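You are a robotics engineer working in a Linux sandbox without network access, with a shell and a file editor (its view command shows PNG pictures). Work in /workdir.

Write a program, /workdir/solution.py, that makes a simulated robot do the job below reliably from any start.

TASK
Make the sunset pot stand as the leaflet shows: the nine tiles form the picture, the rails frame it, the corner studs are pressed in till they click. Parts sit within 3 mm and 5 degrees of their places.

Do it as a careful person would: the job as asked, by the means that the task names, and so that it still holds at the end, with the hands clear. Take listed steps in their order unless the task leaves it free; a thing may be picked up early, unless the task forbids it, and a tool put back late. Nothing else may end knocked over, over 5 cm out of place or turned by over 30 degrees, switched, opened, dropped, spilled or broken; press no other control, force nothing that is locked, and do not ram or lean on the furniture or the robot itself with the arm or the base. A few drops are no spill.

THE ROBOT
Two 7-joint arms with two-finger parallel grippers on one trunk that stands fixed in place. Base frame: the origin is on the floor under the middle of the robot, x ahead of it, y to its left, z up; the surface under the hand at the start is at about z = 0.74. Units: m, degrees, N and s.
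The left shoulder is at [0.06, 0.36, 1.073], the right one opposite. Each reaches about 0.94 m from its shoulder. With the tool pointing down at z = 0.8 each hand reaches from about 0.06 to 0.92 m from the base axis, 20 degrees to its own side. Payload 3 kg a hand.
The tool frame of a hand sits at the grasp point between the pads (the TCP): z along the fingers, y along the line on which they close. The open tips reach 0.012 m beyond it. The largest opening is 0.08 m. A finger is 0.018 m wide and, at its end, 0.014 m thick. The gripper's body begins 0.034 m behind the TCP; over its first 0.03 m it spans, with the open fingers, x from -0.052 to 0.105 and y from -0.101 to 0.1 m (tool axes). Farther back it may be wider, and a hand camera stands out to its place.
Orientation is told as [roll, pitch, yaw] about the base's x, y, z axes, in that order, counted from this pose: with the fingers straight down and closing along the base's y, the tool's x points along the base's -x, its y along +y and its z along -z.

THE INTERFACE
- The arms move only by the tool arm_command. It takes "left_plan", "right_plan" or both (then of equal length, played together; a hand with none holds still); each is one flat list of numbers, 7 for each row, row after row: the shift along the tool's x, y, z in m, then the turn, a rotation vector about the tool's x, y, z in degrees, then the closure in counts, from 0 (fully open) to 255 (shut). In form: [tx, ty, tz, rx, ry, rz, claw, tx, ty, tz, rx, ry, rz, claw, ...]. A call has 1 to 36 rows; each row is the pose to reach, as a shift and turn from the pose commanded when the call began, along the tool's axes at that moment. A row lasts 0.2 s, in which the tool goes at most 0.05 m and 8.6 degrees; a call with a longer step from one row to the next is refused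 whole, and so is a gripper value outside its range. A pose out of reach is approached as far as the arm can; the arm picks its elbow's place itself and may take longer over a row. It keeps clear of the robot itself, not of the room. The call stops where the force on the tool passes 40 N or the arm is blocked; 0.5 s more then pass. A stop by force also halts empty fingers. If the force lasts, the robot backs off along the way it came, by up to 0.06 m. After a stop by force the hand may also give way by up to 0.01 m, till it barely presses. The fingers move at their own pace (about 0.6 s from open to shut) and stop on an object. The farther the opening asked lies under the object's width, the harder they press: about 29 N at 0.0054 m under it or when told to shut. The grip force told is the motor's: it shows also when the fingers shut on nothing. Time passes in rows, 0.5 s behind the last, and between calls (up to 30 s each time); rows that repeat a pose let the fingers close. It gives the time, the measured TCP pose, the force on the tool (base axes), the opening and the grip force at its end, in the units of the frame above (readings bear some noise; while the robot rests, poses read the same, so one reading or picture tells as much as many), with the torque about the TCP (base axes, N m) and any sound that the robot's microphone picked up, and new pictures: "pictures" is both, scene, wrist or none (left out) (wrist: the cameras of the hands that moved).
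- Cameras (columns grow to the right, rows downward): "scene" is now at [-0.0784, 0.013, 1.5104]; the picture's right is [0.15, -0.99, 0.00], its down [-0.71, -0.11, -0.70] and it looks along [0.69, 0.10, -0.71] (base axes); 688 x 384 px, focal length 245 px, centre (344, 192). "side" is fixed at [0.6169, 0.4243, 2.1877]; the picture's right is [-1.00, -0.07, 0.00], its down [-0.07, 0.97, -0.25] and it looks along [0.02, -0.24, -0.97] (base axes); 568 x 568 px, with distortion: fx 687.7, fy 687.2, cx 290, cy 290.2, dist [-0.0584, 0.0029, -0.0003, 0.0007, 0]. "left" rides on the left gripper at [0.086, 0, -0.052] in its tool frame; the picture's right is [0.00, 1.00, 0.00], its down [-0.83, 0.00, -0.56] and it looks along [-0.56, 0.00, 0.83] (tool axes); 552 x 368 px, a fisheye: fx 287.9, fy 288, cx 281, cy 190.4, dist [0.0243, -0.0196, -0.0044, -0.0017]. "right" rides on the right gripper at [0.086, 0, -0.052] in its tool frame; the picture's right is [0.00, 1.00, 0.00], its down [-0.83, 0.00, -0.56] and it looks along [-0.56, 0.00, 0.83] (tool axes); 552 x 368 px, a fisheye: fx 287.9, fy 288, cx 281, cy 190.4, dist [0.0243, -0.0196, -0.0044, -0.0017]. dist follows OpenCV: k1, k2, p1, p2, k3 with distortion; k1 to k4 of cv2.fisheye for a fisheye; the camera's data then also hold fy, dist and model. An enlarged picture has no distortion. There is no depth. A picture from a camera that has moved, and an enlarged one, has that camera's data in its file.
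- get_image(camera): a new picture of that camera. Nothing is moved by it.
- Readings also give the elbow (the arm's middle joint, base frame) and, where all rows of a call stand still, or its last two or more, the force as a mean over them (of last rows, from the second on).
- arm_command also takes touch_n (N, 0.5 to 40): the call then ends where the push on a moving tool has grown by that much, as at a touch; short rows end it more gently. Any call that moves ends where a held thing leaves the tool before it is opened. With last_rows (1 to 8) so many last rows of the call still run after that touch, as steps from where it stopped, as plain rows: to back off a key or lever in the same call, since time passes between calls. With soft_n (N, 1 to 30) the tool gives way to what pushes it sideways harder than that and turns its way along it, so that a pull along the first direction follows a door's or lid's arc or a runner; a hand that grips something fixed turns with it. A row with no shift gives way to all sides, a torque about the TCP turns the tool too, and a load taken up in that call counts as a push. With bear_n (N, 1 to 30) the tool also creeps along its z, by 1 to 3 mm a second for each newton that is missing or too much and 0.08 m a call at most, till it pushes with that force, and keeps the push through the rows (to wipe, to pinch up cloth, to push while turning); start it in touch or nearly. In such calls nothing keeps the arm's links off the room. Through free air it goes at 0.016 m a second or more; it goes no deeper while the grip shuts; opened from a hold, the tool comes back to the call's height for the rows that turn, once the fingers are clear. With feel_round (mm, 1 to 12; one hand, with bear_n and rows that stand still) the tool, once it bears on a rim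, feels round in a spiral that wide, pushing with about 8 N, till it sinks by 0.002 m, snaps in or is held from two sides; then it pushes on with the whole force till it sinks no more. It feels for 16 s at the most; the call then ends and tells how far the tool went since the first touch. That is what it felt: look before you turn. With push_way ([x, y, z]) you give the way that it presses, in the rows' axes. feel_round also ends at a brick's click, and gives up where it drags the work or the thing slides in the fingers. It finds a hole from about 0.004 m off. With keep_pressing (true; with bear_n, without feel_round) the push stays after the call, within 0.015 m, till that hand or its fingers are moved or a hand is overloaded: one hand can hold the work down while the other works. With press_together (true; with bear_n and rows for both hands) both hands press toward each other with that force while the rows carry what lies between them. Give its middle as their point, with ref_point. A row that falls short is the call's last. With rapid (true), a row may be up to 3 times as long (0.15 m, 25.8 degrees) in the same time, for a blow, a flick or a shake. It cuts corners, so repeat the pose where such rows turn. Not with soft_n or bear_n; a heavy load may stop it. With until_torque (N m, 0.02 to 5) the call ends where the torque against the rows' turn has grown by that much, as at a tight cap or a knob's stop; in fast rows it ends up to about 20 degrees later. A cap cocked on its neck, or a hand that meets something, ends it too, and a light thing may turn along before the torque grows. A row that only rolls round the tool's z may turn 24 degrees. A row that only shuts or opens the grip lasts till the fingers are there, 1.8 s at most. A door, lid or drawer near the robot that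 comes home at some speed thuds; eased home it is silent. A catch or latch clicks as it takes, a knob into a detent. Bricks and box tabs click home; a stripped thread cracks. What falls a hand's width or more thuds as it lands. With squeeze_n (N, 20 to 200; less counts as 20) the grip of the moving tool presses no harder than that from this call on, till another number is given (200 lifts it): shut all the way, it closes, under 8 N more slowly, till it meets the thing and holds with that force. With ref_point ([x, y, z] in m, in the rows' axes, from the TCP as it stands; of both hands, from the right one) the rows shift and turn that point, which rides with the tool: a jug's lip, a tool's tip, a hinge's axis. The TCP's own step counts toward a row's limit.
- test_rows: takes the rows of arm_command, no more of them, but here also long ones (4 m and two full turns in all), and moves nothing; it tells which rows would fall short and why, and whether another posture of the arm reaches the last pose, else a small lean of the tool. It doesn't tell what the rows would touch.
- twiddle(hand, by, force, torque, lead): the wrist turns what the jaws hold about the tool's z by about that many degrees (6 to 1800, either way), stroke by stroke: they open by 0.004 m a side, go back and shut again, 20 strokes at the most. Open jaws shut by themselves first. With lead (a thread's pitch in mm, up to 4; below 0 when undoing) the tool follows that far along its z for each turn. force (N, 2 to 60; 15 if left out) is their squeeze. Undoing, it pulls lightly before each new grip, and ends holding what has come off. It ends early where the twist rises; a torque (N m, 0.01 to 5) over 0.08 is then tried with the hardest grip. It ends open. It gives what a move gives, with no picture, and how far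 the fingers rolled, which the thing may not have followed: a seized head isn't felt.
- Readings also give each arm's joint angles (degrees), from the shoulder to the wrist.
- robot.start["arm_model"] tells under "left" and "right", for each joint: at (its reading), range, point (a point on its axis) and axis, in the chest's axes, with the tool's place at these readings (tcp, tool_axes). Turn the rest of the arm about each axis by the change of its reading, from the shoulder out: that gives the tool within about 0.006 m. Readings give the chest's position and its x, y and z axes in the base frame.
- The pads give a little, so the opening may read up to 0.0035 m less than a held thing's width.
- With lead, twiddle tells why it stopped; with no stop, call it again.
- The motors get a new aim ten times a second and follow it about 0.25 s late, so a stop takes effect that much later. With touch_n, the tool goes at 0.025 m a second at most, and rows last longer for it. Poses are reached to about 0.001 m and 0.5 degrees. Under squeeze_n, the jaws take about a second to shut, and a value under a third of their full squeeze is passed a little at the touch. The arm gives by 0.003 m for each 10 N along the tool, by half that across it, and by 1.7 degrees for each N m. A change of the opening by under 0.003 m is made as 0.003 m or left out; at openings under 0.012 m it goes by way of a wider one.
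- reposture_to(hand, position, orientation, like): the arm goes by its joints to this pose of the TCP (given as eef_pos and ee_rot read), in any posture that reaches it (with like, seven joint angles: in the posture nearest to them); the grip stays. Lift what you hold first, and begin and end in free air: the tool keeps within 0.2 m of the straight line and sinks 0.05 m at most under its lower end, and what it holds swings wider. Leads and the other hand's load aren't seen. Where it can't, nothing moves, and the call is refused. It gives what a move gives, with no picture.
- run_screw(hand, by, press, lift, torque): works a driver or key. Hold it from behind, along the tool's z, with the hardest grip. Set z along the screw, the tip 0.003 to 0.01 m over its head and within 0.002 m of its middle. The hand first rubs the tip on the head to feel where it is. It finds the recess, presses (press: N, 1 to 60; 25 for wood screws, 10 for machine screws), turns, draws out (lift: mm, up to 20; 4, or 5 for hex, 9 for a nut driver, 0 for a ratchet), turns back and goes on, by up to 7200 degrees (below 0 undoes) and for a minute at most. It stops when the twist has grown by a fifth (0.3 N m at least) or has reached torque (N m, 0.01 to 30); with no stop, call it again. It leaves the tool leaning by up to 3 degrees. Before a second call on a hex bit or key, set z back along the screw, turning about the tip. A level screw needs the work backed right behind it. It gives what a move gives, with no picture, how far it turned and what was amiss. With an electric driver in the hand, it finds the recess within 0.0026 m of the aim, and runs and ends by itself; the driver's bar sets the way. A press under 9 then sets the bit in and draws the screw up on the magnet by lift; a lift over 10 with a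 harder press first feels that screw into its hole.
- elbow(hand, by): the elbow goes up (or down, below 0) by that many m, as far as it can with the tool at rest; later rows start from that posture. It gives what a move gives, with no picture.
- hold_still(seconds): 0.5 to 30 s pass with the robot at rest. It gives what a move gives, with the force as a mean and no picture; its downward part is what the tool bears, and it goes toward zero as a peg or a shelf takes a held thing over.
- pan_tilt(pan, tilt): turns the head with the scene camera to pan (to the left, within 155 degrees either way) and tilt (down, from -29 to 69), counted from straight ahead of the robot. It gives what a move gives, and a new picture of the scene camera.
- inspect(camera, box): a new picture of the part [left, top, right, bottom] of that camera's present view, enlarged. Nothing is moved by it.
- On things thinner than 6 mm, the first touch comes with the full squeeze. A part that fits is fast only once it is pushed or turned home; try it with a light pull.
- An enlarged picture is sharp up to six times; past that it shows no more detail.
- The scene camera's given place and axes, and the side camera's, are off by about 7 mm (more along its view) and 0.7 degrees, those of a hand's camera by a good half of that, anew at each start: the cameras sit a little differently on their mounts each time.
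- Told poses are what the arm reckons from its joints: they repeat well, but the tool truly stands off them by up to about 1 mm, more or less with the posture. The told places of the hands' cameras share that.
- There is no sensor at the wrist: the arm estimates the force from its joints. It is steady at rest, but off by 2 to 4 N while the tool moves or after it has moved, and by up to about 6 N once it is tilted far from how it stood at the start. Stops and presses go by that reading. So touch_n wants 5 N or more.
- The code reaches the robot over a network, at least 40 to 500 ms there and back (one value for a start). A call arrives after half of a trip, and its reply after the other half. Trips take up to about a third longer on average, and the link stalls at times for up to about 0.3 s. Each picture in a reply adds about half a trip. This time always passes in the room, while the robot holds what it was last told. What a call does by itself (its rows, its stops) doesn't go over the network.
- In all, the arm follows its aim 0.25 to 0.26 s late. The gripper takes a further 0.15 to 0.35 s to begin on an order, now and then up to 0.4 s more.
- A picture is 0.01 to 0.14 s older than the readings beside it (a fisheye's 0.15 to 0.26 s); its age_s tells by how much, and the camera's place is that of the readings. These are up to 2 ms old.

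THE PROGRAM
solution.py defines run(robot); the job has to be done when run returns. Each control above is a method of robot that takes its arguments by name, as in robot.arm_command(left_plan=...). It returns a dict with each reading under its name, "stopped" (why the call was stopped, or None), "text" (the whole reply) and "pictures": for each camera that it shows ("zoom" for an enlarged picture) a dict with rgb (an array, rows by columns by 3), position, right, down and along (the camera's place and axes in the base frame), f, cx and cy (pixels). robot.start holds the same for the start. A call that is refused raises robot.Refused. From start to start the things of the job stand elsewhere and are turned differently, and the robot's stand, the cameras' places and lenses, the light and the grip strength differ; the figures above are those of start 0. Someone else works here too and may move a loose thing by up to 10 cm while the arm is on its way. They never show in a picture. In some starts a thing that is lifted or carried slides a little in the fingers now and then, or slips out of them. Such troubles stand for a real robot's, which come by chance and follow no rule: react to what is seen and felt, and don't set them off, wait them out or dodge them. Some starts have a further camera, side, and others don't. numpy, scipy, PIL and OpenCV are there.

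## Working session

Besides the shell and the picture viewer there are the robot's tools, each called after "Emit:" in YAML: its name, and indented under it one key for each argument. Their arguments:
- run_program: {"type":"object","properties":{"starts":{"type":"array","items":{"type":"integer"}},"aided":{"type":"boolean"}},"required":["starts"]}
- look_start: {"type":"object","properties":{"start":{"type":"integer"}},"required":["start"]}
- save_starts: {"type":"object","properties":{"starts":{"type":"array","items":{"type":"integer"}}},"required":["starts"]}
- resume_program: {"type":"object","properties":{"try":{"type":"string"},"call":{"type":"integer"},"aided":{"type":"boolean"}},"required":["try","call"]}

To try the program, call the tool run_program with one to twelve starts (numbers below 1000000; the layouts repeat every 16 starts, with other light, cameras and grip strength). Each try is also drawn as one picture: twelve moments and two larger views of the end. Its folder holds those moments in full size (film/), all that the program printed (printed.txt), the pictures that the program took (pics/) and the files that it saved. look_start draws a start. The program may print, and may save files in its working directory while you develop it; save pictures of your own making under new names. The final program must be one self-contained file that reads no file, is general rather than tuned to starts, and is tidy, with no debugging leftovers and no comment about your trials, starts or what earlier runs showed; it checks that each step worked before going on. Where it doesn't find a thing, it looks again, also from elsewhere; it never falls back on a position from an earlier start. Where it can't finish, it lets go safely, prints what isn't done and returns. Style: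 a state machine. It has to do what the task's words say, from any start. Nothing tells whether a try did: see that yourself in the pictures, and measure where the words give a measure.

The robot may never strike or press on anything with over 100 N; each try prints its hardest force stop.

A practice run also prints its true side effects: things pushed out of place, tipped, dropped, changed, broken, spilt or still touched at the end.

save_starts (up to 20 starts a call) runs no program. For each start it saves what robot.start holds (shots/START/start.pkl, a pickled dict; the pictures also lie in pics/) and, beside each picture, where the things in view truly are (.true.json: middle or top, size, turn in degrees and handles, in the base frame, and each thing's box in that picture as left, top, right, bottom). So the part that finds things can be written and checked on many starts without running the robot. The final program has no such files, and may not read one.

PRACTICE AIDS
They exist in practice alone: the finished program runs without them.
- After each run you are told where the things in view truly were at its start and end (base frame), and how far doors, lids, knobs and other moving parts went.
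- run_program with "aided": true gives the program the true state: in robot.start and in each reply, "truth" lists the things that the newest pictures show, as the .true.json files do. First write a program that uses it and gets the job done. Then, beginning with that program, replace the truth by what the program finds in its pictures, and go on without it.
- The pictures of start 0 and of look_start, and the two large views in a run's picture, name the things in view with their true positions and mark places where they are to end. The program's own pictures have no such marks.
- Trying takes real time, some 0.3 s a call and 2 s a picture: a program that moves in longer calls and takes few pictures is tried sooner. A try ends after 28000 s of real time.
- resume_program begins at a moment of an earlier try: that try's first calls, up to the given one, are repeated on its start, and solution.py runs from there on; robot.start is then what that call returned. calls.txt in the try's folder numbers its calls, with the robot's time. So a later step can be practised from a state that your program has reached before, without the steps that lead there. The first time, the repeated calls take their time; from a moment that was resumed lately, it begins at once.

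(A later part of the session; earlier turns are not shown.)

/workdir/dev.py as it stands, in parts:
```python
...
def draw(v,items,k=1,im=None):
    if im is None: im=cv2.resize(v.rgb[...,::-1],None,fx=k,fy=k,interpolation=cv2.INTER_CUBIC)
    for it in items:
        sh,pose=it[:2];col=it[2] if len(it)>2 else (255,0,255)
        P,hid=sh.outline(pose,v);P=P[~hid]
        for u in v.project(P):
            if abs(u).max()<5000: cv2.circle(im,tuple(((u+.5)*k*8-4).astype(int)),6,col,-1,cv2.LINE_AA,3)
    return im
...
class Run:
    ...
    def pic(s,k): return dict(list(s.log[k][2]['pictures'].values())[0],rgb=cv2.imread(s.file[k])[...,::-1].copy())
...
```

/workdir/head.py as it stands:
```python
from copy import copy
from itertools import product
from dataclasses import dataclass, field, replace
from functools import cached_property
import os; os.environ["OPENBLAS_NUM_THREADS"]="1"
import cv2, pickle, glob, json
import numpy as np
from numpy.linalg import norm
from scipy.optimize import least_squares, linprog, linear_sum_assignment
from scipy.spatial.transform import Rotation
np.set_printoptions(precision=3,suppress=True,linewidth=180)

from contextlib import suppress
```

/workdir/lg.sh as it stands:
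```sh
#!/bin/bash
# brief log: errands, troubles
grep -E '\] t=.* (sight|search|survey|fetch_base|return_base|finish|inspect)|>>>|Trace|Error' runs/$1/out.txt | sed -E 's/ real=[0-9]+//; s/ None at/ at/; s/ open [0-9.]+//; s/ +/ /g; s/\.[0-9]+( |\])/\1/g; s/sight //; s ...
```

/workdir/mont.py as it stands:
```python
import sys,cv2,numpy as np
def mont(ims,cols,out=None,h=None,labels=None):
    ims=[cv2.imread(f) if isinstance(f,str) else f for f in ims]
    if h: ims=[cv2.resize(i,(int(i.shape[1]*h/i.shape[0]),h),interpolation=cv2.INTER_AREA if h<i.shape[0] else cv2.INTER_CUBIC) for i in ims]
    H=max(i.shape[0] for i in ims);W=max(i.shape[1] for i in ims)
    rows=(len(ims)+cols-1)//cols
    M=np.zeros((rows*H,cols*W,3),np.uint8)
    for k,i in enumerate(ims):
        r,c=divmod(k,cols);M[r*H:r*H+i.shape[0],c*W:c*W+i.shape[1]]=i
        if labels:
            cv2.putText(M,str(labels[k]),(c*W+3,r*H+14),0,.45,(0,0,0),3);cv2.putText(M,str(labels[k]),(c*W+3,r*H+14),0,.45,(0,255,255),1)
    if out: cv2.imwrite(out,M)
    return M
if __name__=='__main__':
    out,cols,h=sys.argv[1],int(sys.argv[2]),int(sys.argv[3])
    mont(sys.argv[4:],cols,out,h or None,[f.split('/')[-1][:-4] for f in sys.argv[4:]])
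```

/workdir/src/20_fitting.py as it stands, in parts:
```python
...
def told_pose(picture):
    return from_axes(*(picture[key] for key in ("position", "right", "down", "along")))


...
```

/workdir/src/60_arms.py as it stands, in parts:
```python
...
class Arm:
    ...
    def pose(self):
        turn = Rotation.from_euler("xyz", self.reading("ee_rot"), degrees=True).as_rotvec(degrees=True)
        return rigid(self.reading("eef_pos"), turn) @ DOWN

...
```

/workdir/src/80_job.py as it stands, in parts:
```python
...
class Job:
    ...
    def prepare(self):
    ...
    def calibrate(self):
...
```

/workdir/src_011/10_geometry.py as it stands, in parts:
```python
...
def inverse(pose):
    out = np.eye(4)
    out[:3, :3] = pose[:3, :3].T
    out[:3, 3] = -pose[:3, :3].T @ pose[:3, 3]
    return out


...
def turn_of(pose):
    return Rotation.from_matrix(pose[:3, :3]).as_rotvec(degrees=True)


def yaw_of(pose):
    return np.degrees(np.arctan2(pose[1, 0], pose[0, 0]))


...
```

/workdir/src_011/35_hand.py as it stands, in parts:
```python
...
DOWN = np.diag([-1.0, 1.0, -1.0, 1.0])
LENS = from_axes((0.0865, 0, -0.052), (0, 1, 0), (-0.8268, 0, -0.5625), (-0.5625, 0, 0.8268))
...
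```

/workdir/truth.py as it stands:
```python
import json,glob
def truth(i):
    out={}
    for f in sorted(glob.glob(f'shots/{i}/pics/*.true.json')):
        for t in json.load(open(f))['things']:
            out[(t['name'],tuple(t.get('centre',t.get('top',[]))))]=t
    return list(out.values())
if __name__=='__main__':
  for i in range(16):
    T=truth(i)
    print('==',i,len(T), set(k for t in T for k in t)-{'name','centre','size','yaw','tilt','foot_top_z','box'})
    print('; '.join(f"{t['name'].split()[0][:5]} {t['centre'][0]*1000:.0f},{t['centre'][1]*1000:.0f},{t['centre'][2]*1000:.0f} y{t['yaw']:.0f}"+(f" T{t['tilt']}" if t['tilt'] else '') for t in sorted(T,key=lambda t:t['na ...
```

View /workdir/v/m.png

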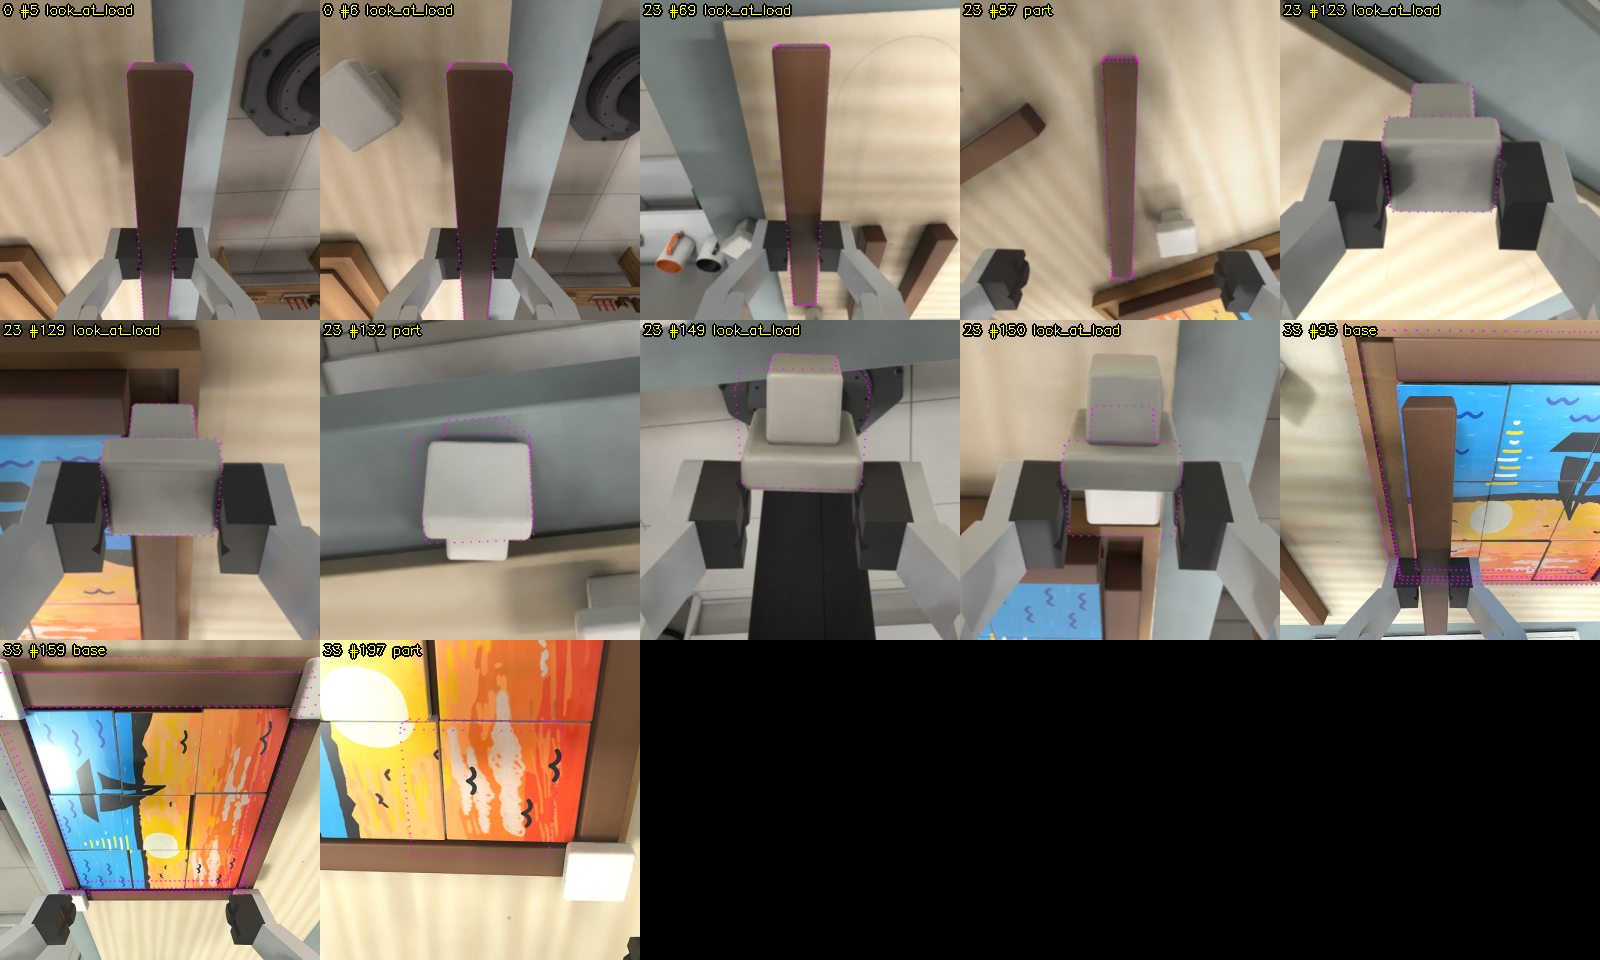

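```bash
cd /workdir && ./lg.sh 012_start23 | tail -n 22; echo; ./lg.sh 012_start33 | tail -n +14; grep -h proud runs/012*/out.txt | awk '{printf "%s ", $2; if (NF==2) printf "| "}'
```

```text
[237] t=436 carry left tile 0 at [870 437 755] tilt 2 lean 12 cost 2 -> the far left tile
[256] t=465 carry right rail at [ 666 -267 757] tilt 0 lean 0 cost 1 -> the near rail
>>> In the step pick: the rail is not to be made out in the fingers.
[274] t=499 carry right rail at [ 656 -264 756] tilt 1 lean 1 cost 1 -> the near rail
[305] t=554 carry right rail at [ 793 -216 757] tilt 0 lean 0 cost 1 -> the right rail
[330] t=602 carry right rail at [793 -60 757] tilt 0 lean 0 cost 2 -> [700 -97 757]
>>> In the step check_part: the rail is not where it was put.
[345] t=629 survey 
[350] t=633 carry left rail at [699 -97 757] tilt 0 lean 0 cost 1 -> the left rail
[376] t=693 carry right rail at [ 793 -164 757] tilt 0 lean 0 cost 3 -> [722 -77 757]
[392] t=722 carry left rail at [723 -76 757] tilt 0 lean 0 cost 3 -> the far rail
[416] t=768 carry left stud at [682 -54 762] tilt 0 lean 0 cost 0 -> the far left stud
[440] t=810 carry right stud at [ 723 -318 752] tilt 0 lean 0 cost 0 -> the near left stud
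>>> In the step pick: the stud is not to be made out in the fingers.
[459] t=847 carry right stud at [ 680 -281 763] tilt 0 lean 0 cost 0 -> the near left stud
>>> In the step fit_in: the stud is not to be made out in the fingers.
[479] t=880 carry right stud at [547 -64 752] tilt 0 lean 0 cost 0 -> the near left stud
>>> In the step sight: the stud is not where it was seen.
[481] t=882 survey 
[486] t=886 carry right stud at [547 -64 752] tilt 0 lean 0 cost 0 -> the near left stud
>>> In the step pick: the stud is not to be made out in the fingers.
>>> In the step set_down: the stud is not to be made out in the fingers.

[234] t=384 carry left tile 8 at [671 318 754] tilt 0 lean 0 cost 2 -> the near right tile
[250] t=407 carry left rail at [597 431 757] tilt 2 lean 2 cost 1 -> the left rail
[273] t=445 carry right rail at [ 793 -168 756] tilt 0 lean 0 cost 1 -> the near rail
>>> In the step press_home: the near rail stands -1 mm higher than it should.
[295] t=485 survey 
[302] t=495 press left rail at [596 150 767] tilt 0 lean 0 cost -0 -> the near rail
[311] t=519 carry right rail at [ 793 -116 756] tilt 0 lean 0 cost 1 -> the right rail
>>> In the step fit_in: the base is not where it was.
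[332] t=550 carry right rail at [793 -64 756] tilt 0 lean 0 cost 1 -> the right rail
[356] t=589 carry left rail at [657 -28 756] tilt 0 lean 0 cost 1 -> the far rail
[381] t=632 carry left stud at [598 -1 761 ] tilt 0 lean 0 cost 0 -> the far left stud
[405] t=672 carry left stud at [ 593 -169 761 ] tilt 0 lean 0 cost 0 -> the near left stud
[430] t=712 carry right stud at [ 749 -207 761 ] tilt 0 lean 0 cost 0 -> the near right stud
[457] t=760 carry left stud at [ 550 -100 750 ] tilt 72 lean 36 cost 4 -> [681 15 761 ]
[461] t=773 carry right stud at [ 552 -102 750 ] tilt 71 lean 35 cost 3 -> [660 -5 761 ]
[464] t=783 carry left stud at [555 -99 751] tilt 73 lean 37 cost 4 -> [681 15 761 ]
[481] t=814 carry left stud at [681 14 762] tilt 0 lean 0 cost 0 -> the far right stud
[504] t=848 inspect 
[508] t=858 drag left tile 4 at [685 148 767] tilt 0 lean 0 cost 0 -> the middle tile
>>> In the step check_part: the base is not where it was.
[517] t=874 survey 
[522] t=878 carry left tile 4 at [680 148 767] tilt 0 lean 0 cost 0 -> the middle tile
>>> In the step pick: the fingers met something beside the tile.
[528] t=901 survey 
[533] t=905 search 
[535] t=920 carry left tile 2 at [733 97 775] tilt 9 lean 9 cost 0 -> [727 297 753]
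[537] t=932 drag left tile 4 at [681 149 771] tilt 8 lean 20 cost 2 -> the middle tile
[539] t=936 drag left tile 4 at [687 148 768] tilt 1 lean 0 cost 1 -> the middle tile
[541] t=941 drag left tile 1 at [742 147 768] tilt 0 lean 0 cost 0 -> the far tile
[543] t=943 drag left tile 3 at [684 201 768] tilt 0 lean 0 cost 0 -> the left tile
[545] t=946 carry left rail at [600 148 763] tilt 2 lean 2 cost 2 -> [595 347 756]
>>> In the step pick: the fingers met something beside the rail.
[551] t=956 survey 
[556] t=960 carry left tile 2 at [726 93 782] tilt 3 lean 3 cost 0 -> [727 297 753]
>>> In the step sight: the tile is not where it was seen.
[558] t=982 survey 
[563] t=986 carry left tile 2 at [727 93 781] tilt 3 lean 3 cost 0 -> [727 317 753]
[565] t=1004 carry left tile 2 at [731 95 776] tilt 3 lean 12 cost 0 -> [727 297 753]
[567] t=1011 drag right tile 7 at [631 148 776] tilt 4 lean 20 cost 0 -> the near tile
>>> In the step sight: the tile is not where it was seen.
[572] t=1023 survey 
[578] t=1029 carry left tile 2 at [727 93 781] tilt 3 lean 3 cost 0 -> [727 317 753]
>>> In the step pick: the fingers missed the tile.
-0.6204 -0.6204 | 0.0887 0.0887 | 0.0249 0.0249 | -0.0101 -0.0101 | 1.4552 0.1552 | 0.9947 -0.2053 | 1.2189 0.0189 | 1.2808 -0.0192 | 0.8661 0.8661 | -0.1154 -0.1154 | 0.1637 0.1637 | 0.2893 0.2893 | 1.7864 0.3864 | 1.1611 1.1611 | -1.7968 -1.7968 | 0.554 0.554 | -1.2542 -1.2542 | 1.0004 1.0004 | 1.3188 0.2188 | 1.5367 0.1367 | 0.6452 -0.6548 | 2.8077 1.2077 | 
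```

```bash
cd /workdir && sed -n '1,12p' runs/012_start33/out.txt | cut -c1-200; awk '/^\[273\]/,/^\[311\]/' runs/012_start33/out.txt | cut -c1-130 | grep -v '^ *!'; awk '/^\[50[0-9]\]/,/^\[528\]/' runs/012_start33/out.txt | cut -c1-130| grep -v '^ *!'; python3 -c "
from dev import *
r=Run('012_start33')
print([(k,*np.round(s['base'][:3,3]*1e3-(680,150,760),1).tolist(),round(float(yaw_of(s['base'])),1)) for k,s in r.states.items() if s['state']=='choose' and k>100])
"
```

```text
[3] t=0 real=3 prepare 
[8] t=9 real=9 calibrate 
    calibrated left 0.9293 [-0.32  0.12 -0.48] [ 5.01 -0.42 -2.51 -0.26 -0.02  0.17  3.39 -3.71  2.45 -0.06] 0.3089
    calibrated right 0.7609 [ 0.35 -0.53 -2.44] [ 4.42 -3.45 -2.7  -0.42 -0.44  0.83  1.83 -5.22  0.99 -0.97] 1.4447
    home [789.92 149.7  763.58] [791.9  146.57 761.53]
    head 0.0079 0.994
[29] t=45 real=39 read_leaflet 
    board [740.91 144.14 748.55] [745.18 148.42 748.55] -0.5021 0.8898
[33] t=45 real=76 choose 
[33] t=45 real=76 sight carry left stud None at [600.82  57.95 761.3 ] tilt 0 lean 0 depth 0.013 open 0.040 cost 0.0 -> [ 596.39 -169.51  761.3 ]
    part #0 d [ 0.7  -0.15  1.05] r [ 0.16 -0.04  1.45] s 0.78 w 0.68 m 0.53 n 99
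[35] t=67 real=87 pick 
[273] t=445 real=470 choose 
[273] t=445 real=470 sight carry right rail None at [ 793.01 -168.3   756.55] tilt 0 lean 0 depth 0.004 open 0.030 cost 1.7 -> the
    part #75 d [ 2.98  0.48 -0.5 ] r [ 1.81 -0.5  -0.32] s 0.94 w 0.96 m 0.76 n 146
[276] t=453 real=475 pick 
    look_at_load #76 d [0.49 0.06 0.48] r [0.6  0.36 0.7 ] s 0.83 w 0.62 m 0.70 n 89
[281] t=460 real=481 fit_in 
    base #77 d [ 0.69 -2.22 -0.47] r [ 0.    0.   -0.44] s 0.90 w 0.86 m 0.67 n 168
    look_at_load #78 d [0.22 0.03 0.16] r [ 0.04 -0.06  0.05] s 0.88 w 0.92 m 0.67 n 88
    off [0.02 0.56 0.06] [-0.1  -0.13  0.13] [-0.6, -0.8, 1.6] 0.0024
[290] t=475 real=497 press_home 
    proud -1.7968 0.0
    proud -1.7968
>>> In the step press_home: the near rail stands -1.8 mm higher than it should.
[295] t=485 real=503 recover 
[295] t=485 real=503 survey 
    base #79 d [-0.71  0.86 -0.15] r [ 0.    0.   -0.02] s 0.91 w 0.86 m 0.66 n 411
[302] t=495 real=520 choose 
[302] t=495 real=520 sight press left rail None at [596.92 150.77 767.25] tilt 0 lean 0 depth 0 open 0.039 cost -0.1 -> the near r
    part #90 d [ 0.61  0.47 -0.14] r [-0.43  0.16  0.23] s 0.85 w 0.85 m 0.63 n 115
[304] t=509 real=527 press_home 
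    proud 0.554 0.0
    proud 0.554
[309] t=517 real=533 check_stand 
    base #91 d [0.02 1.07 0.36] r [0.   0.   0.49] s 0.98 w 0.98 m 0.79 n 254
[311] t=519 real=535 choose 
[502] t=847 real=825 check_stand 
    base #138 d [-6.47  1.15  0.03] r [ 0.    0.   -0.06] s 0.95 w 0.94 m 0.69 n 62
    check the far right stud #139 d [5.48 0.29 0.  ] r [0.   0.   0.34] s 0.86 w 0.82 m 0.70 n 98
[504] t=848 real=827 choose 
[504] t=848 real=827 inspect 
    base #140 d [ 1.06 -0.75  0.34] r [ 0.    0.   -0.16] s 0.64 w 0.47 m 0.43 n 253
    check the middle tile #141 d [5.03 0.08 0.  ] r [ 0.   0.  -0.5] s 0.63 w 0.55 m 0.42 n 126
    check the far tile #142 d [ 3.42 -0.1   0.  ] r [ 0.    0.   -0.38] s 0.89 w 0.89 m 0.67 n 101
    check the right tile #143 d [4.04 0.87 0.  ] r [ 0.    0.   -0.49] s 0.80 w 0.80 m 0.62 n 129
    check the near tile #144 d [5.47 0.53 0.  ] r [ 0.    0.   -0.16] s 0.67 w 0.62 m 0.52 n 126
    check the left tile #145 d [ 4.57 -1.23  0.  ] r [ 0.    0.   -0.39] s 0.66 w 0.53 m 0.47 n 80
    check the far right tile #146 d [5.6 0.5 0. ] r [ 0.    0.   -0.09] s 0.87 w 0.85 m 0.75 n 101
    check the far left tile #147 d [6.4  0.22 0.  ] r [ 0.    0.   -0.28] s 0.91 w 0.76 m 0.75 n 95
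    check the near left tile #148 d [5.87 0.06 0.  ] r [ 0.    0.   -0.14] s 0.59 w 0.56 m 0.48 n 108
    check the near right tile #149 d [5.2  0.87 0.  ] r [0.   0.   0.19] s 0.74 w 0.66 m 0.61 n 106
    check the near rail #151 d [ 4.99 -1.32  0.  ] r [ 0.    0.   -0.27] s 0.75 w 0.83 m 0.54 n 105
    check the right rail #152 d [-0.41  1.29  0.  ] r [ 0.    0.   -0.12] s 0.60 w 0.56 m 0.45 n 104
    check the far rail #153 d [5.55 0.22 0.  ] r [ 0.    0.   -0.37] s 0.97 w 1.00 m 0.83 n 68
    check the far left stud #154 d [ 6.38 -0.28  0.  ] r [0.   0.   0.47] s 0.66 w 0.59 m 0.49 n 96
    check the near left stud #155 d [6.03 0.41 0.  ] r [ 0.    0.   -0.37] s 0.62 w 0.53 m 0.49 n 118
    check the near right stud #156 d [5.28 0.41 0.  ] r [0.   0.   0.14] s 0.67 w 0.66 m 0.54 n 121
    check the far right stud #157 d [ 5.45 -0.13  0.  ] r [0.   0.   1.09] s 0.64 w 0.57 m 0.46 n 112
[508] t=858 real=834 choose 
[508] t=858 real=834 sight drag left tile 4 at [685.61 148.38 767.66] tilt 0 lean 0 depth 0 open 0.013 cost 0.0 -> the middle tile
    part #158 d [-0.37  0.24  0.67] r [-0.75 -0.09  0.69] s 0.91 w 0.91 m 0.74 n 74
[510] t=863 real=837 drag 
    press [0.6834, 0.1484, 0.7861] [3.8, -1.4, 5.4] None
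[515] t=873 real=849 check_part 
    base #159 d [-0.21  1.04  0.07] r [0.   0.   0.21] s 0.55 w 0.00 m 0.37 n 62
>>> In the step check_part: the base is not where it was.
[517] t=874 real=850 recover 
[517] t=874 real=850 survey 
    base #160 d [ 5.   -0.03  0.16] r [ 0.    0.   -0.17] s 0.77 w 0.68 m 0.51 n 253
    check the right rail #162 d [-0.34  1.28  0.  ] r [0.   0.   0.09] s 0.58 w 0.55 m 0.47 n 100
    check the far right stud #166 d [0.62 0.04 0.  ] r [0.   0.   0.41] s 0.59 w 0.57 m 0.43 n 109
[522] t=878 real=865 choose 
[522] t=878 real=866 sight carry left tile 4 at [680.59 148.39 767.66] tilt 0 lean 0 depth 0.0045 open 0.066 cost 0.6 -> the middl
    part #167 d [ 2.63 -0.12  0.81] r [-0.11 -0.18  0.19] s 0.63 w 0.57 m 0.53 n 112
[524] t=894 real=874 pick 
>>> In the step pick: the fingers met something beside the tile.
[526] t=898 real=877 recover 
[528] t=901 real=880 survey 
[(111, 5.5, -0.6, 3.4, -0.7), (128, 5.7, -0.7, 3.6, -0.8), (144, 5.1, -0.8, 3.4, -0.7), (161, 5.3, -0.7, 3.8, -0.8), (178, 5.5, -0.4, 3.1, -0.7), (180, 5.5, -0.4, 3.1, -0.7), (200, 5.6, -0.5, 3.8, -0.7), (218, 5.2, -1.0, 3.8, -0.8), (234, 5.2, -1.0, 3.8, -0.8), (250, 5.5, -0.4, 3.4, -0.7), (273, 5.5, -0.5, 3.9, -0.7), (302, 5.5, -1.8, 3.2, -1.2), (311, 5.5, -0.8, 3.6, -0.7), (332, 5.5, -0.8, 3.6, -0.7), (356, 7.0, -2.0, 2.4, -1.5), (381, 5.4, -0.4, 3.4, -0.7), (405, 5.5, 3.4, 3.2, -0.8), (430, 5.6, -0.9, 3.6, -0.8), (457, 7.3, -4.0, 2.9, -1.6), (461, 7.3, -4.0, 2.9, -1.6), (464, 7.3, -4.0, 2.9, -1.6), (481, 7.3, -4.0, 2.9, -1.6), (504, -0.5, -0.9, 2.3, -0.9), (508, 0.6, -1.6, 2.7, -1.0), (522, 5.6, -1.6, 2.8, -1.2), (535, 5.5, -2.1, 3.6, -1.2), (537, 5.5, -2.1, 3.6, -1.2), (539, 5.5, -2.1, 3.6, -1.2), (541, 5.5, -2.1, 3.6, -1.2), (543, 5.5, -2.1, 3.6, -1.2), (545, 5.5, -2.1, 3.6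, -1.2), (556, 5.3, -2.2, 4.0, -1.2), (563, 5.2, -1.8, 3.5, -1.2), (565, 5.2, -1.8, 3.5, -1.2), (567, 5.2, -1.8, 3.5, -1.2), (578, 5.4, -1.8, 3.3, -1.2)]
```

```bash
cd /workdir && grep -h 'calibrated\|home' runs/01[12]*/out.txt | cut -c1-150; cat > tcal.py <<'E'
"""replay calibration on recorded runs"""
from dev import *
import sys
class Replay:
    Refused=KeyError
    def __init__(s,r): s.r=r;s.k=0;s.start=r.start
    def __getattr__(s,name):
        def f(**kw):
            while s.r.log[s.k][0]!=name: s.k+=1
            n,k,rep=s.r.log[s.k];rep=dict(rep)
            if rep['pictures']: rep['pictures']={list(rep['pictures'])[0]:s.r.pic(s.k)}
            s.k+=1;return rep
        return f
if __name__=='__main__':
  ims=[];_fs=fit_shape
  import dev
  def spy(views,shape,pose,*a,**k):
    f=_fs(views,shape,pose,*a,**k)
    if 'show' in sys.argv: print(f'{f.share:.2f} {f.merit:.2f}',f.pose[:3,3]*1e3,turn_of(f.pose));ims.append(cv2.resize(draw(views[0],[(shape,f.pose)]),(400,400),interpolation=cv2.INTER_AREA))
    return f
  dev.fit_shape=spy
  for s in sys.argv[1:]:
    if s=='show': continue
    print(s);j=Job(Replay(Run(s)));j.prepare()
    try: j.calibrate()
    except Trouble as e: print('TROUBLE',e)
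  if ims: mont(ims[9:16],4,'v/m.png')
E
python3 tcal.py 012_start33 show
```

```text
    calibrated left 0.8967 [-0.09 -0.09 -0.71] [-0.24  2.82 -1.43 -0.11  0.29 -0.75  0.19 -0.34  2.44  0.25] 0.1755
    calibrated right 0.9457 [ 0.04  0.15 -0.27] [-0.7  -0.48  1.93  0.17  0.77 -0.18 -2.65 -1.17 -3.5   0.11] 0.292
    home [790.02  50.57 763.3 ] [789.18  49.17 763.71]
    calibrated left 0.9022 [-0.21  0.1   0.18] [ 1.83  3.26 -9.65  0.15  0.19 -0.16  4.45  0.48  9.88  0.23] 0.46
    calibrated right 0.9674 [ 0.08 -0.25  0.18] [-0.08 -4.94 -0.64 -0.15 -0.01 -0.22  2.79 -1.89 -1.76 -0.03] 0.1849
    home [791.03 -49.47 764.22] [790.32 -50.08 764.18]
    calibrated left 0.9185 [-0.16 -0.   -0.58] [-5.02 -2.01 -0.39  0.36  0.46 -0.45  1.49  5.63 -1.47  0.54] 0.4388
    calibrated right 0.9728 [ 0.4  -0.07 -0.57] [-2.12 -2.48  1.64  0.21 -0.27  0.2   4.33  0.73 -3.05 -0.24] 0.3365
    home [790.2   99.76 763.45] [790.15  99.69 763.37]
    calibrated left 0.8967 [ 0.16 -0.12  0.03] [-2.72 -0.8   0.93  0.16  0.28  0.58 -0.59  0.87 -0.   -0.42] 0.2762
    calibrated right 0.8913 [-0.05 -0.16 -0.24] [ 1.13  4.74  0.08  0.15 -0.52 -0.15 -1.54  2.93  3.6  -0.15] 0.2041
    home [789.19  99.5  764.  ] [790.1   99.74 763.78]
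    calibrated left 0.9185 [-0.02 -0.09 -0.67] [ 0.06  2.83 -1.44 -0.09  0.19 -0.6  -0.13 -0.54  2.59  0.07] 0.1445
    calibrated right 0.8967 [ 0.28  0.13 -0.24] [-0.7  -0.43  1.91  0.19  0.77 -0.18 -2.47 -1.15 -3.49  0.11] 0.4746
    home [789.64  50.34 763.33] [789.08  49.35 763.7 ]
    calibrated left 0.9457 [-0.3  -0.08 -0.33] [-4.4  -2.06 -0.41  0.35  0.25 -0.14  0.73  5.17 -1.27  0.17] 0.473
    calibrated right 0.9728 [ 0.16 -0.2  -0.53] [-2.11 -2.52  1.66  0.19 -0.29  0.17  4.22  0.98 -2.93 -0.23] 0.3669
    home [789.53  99.33 763.72] [790.26  99.64 763.45]
[288] t=587 real=568 press_home 
[317] t=649 real=615 press_home 
[349] t=710 real=664 press_home 
[388] t=790 real=732 press_home 
[416] t=841 real=779 press_home 
[442] t=893 real=827 press_home 
[466] t=941 real=874 press_home 
[489] t=984 real=913 press_home 
    calibrated left 0.913 [ 0.19 -0.08  0.11] [-3.01 -0.77  0.93  0.17  0.38  0.45 -0.24  1.08  0.   -0.26] 0.1962
    calibrated right 0.8859 [-0.09 -0.26 -0.22] [ 1.36  4.74  0.09  0.14 -0.61 -0.04 -1.23  2.89  3.63 -0.29] 0.1559
    home [789.58  99.7  764.07] [790.34  99.57 763.81]
[298] t=542 real=536 press_home 
[323] t=589 real=573 press_home 
[366] t=672 real=652 press_home 
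[409] t=755 real=719 press_home 
[432] t=797 real=757 press_home 
    calibrated left 0.9293 [-0.32  0.12 -0.48] [ 5.01 -0.42 -2.51 -0.26 -0.02  0.17  3.39 -3.71  2.45 -0.06] 0.3089
    calibrated right 0.7609 [ 0.35 -0.53 -2.44] [ 4.42 -3.45 -2.7  -0.42 -0.44  0.83  1.83 -5.22  0.99 -0.97] 1.4447
    home [789.92 149.7  763.58] [791.9  146.57 761.53]
[266] t=433 real=461 press_home 
[290] t=475 real=497 press_home 
>>> In the step press_home: the near rail stands -1.8 mm higher than it should.
[304] t=509 real=527 press_home 
[349] t=577 real=586 press_home 
[374] t=621 real=622 press_home 
[397] t=658 real=656 press_home 
[422] t=700 real=694 press_home 
[449] t=747 real=736 press_home 
[496] t=836 real=816 press_home 
012_start33
0.93 0.66 [794.51  159.147 775.06 ] [ 0.26  -0.47   0.332]
0.93 0.66 [794.494 159.144 775.074] [ 0.259 -0.47   0.332]
0.99 0.78 [790.687 144.657 760.978] [-0.086  0.314  0.099]
0.63 0.48 [790.711 161.647 760.839] [-0.129  0.273  0.085]
0.96 0.75 [785.358 148.179 760.895] [0.139 0.135 0.078]
0.96 0.75 [785.359 148.179 760.896] [0.139 0.137 0.077]
0.99 0.78 [786.534 153.415 761.127] [ 0.123 -0.108  0.111]
0.99 0.78 [786.535 153.414 761.126] [ 0.123 -0.106  0.111]
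0.93 0.81 [-0.325  0.115 -0.482] [0. 0. 0.]
    calibrated left 0.9293 [-0.325  0.115 -0.482] [ 5.013 -0.423 -2.514 -0.259 -0.023  0.172  3.388 -3.711  2.448 -0.06 ] 0.3089
1.00 0.79 [793.758 144.574 760.498] [-0.591  0.269 -0.006]
1.00 0.79 [793.756 144.575 760.499] [-0.591  0.269 -0.006]
0.98 0.77 [793.591 149.731 759.24 ] [-0.695 -0.055 -0.043]
0.98 0.77 [790.07  151.788 760.547] [-0.358 -0.25  -0.064]
0.76 0.68 [ 0.353 -0.528 -2.441] [0. 0. 0.]
    calibrated right 0.7609 [ 0.353 -0.528 -2.441] [ 4.419 -3.452 -2.704 -0.415 -0.436  0.826  1.832 -5.215  0.986 -0.967] 1.4447
    home [789.923 149.704 763.575] [791.902 146.573 761.533]
0.93 0.66 [793.641 158.796 775.786] [ 0.258 -0.46   0.335]
0.93 0.66 [793.59  158.787 775.83 ] [ 0.253 -0.457  0.332]
    head 0.0079 0.994
```

View /workdir/v/m.png

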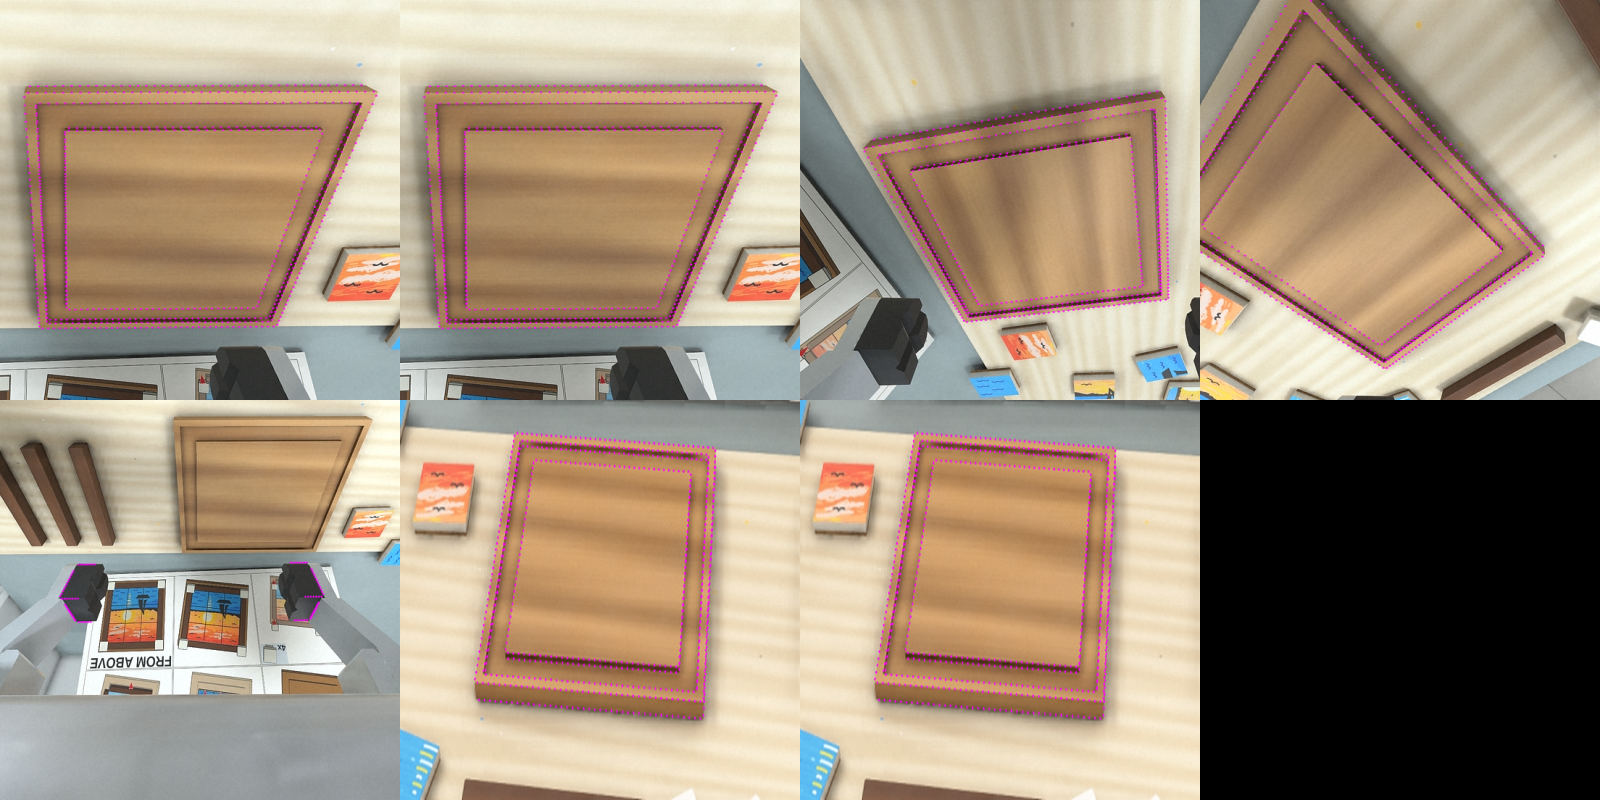

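```bash
cd /workdir && python3 -c "
from dev import *
r=Run('012_start33')
for k in range(16,28):
    n,kw,x=r.log[k];p=list(x['pictures'].values())
    print(k,n,x['time'],x.get('right_eef_pos'),x.get('right_ee_rot'),x.get('right_joint angles'),*([(told_pose(p[0])@inverse(LENS))[:3,3]*1e3,p[0].get('age_s')] if p else []))
"
```

```text
16 arm_command 25.3 [0.42, -0.4799, 1.0] [0.1, 0.2, 0.2] [-17.8, -23.9, -0.7, 154.6, -0.4, 49.5, -18.4]
17 arm_command 26.5 [0.4198, -0.4799, 1.0001] [0.1, 0.2, 0.2] [-17.7, -23.9, -0.7, 154.6, -0.4, 49.5, -18.4]
18 arm_command 31.0 [0.7021, 0.0687, 0.9438] [0.0, -0.2, -0.1] [22.7, 51.7, 18.8, 60.6, -15.7, 69.8, 40.2]Traceback (most recent call last):
  File "<string>", line 6, in <module>
    print(k,n,x['time'],x.get('right_eef_pos'),x.get('right_ee_rot'),x.get('right_joint angles'),*([(told_pose(p[0])@inverse(LENS))[:3,3]*1e3,p[0].get('age_s')] if p else []))
              ~^^^^^^^^
KeyError: 'time'
```

```bash
cd /workdir && python3 -c "
from dev import *
r=Run('012_start33')
for k in range(18,26):
    n,kw,x=r.log[k];p=list(x['pictures'].values())
    if p: T=told_pose(p[0])@inverse(LENS);print(k,T[:3,3]*1e3,turn_of(T@DOWN),p[0].get('age_s'))
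    else: print(k,x.get('right_eef_pos'),x.get('right_ee_rot'),x.get('right_joint angles'))
"
```

```text
18 [0.7021, 0.0687, 0.9438] [0.0, -0.2, -0.1] [22.7, 51.7, 18.8, 60.6, -15.7, 69.8, 40.2]
19 [701.408  68.388 944.08 ] [-0.064 -0.119 -0.036] 0.226
20 [701.419  68.398 943.999] [-0.074 -0.132 -0.023] 0.226
21 [0.7537, 0.0439, 0.9199] [0.1, -0.1, 79.8] [21.2, 68.3, 26.0, 35.0, -24.4, 79.8, -43.8]
22 [753.605  43.473 920.532] [ 0.044  0.007 79.857] 0.226
23 [753.654  43.571 920.743] [ 0.028 -0.017 79.84 ] 0.232
24 [0.7235, 0.0303, 0.9399] [0.1, 0.3, 140.2] [9.2, 56.1, 37.7, 60.7, -32.4, 72.7, -96.9]
25 [724.253  30.125 940.718] [ -0.323   0.333 140.327] 0.208
```

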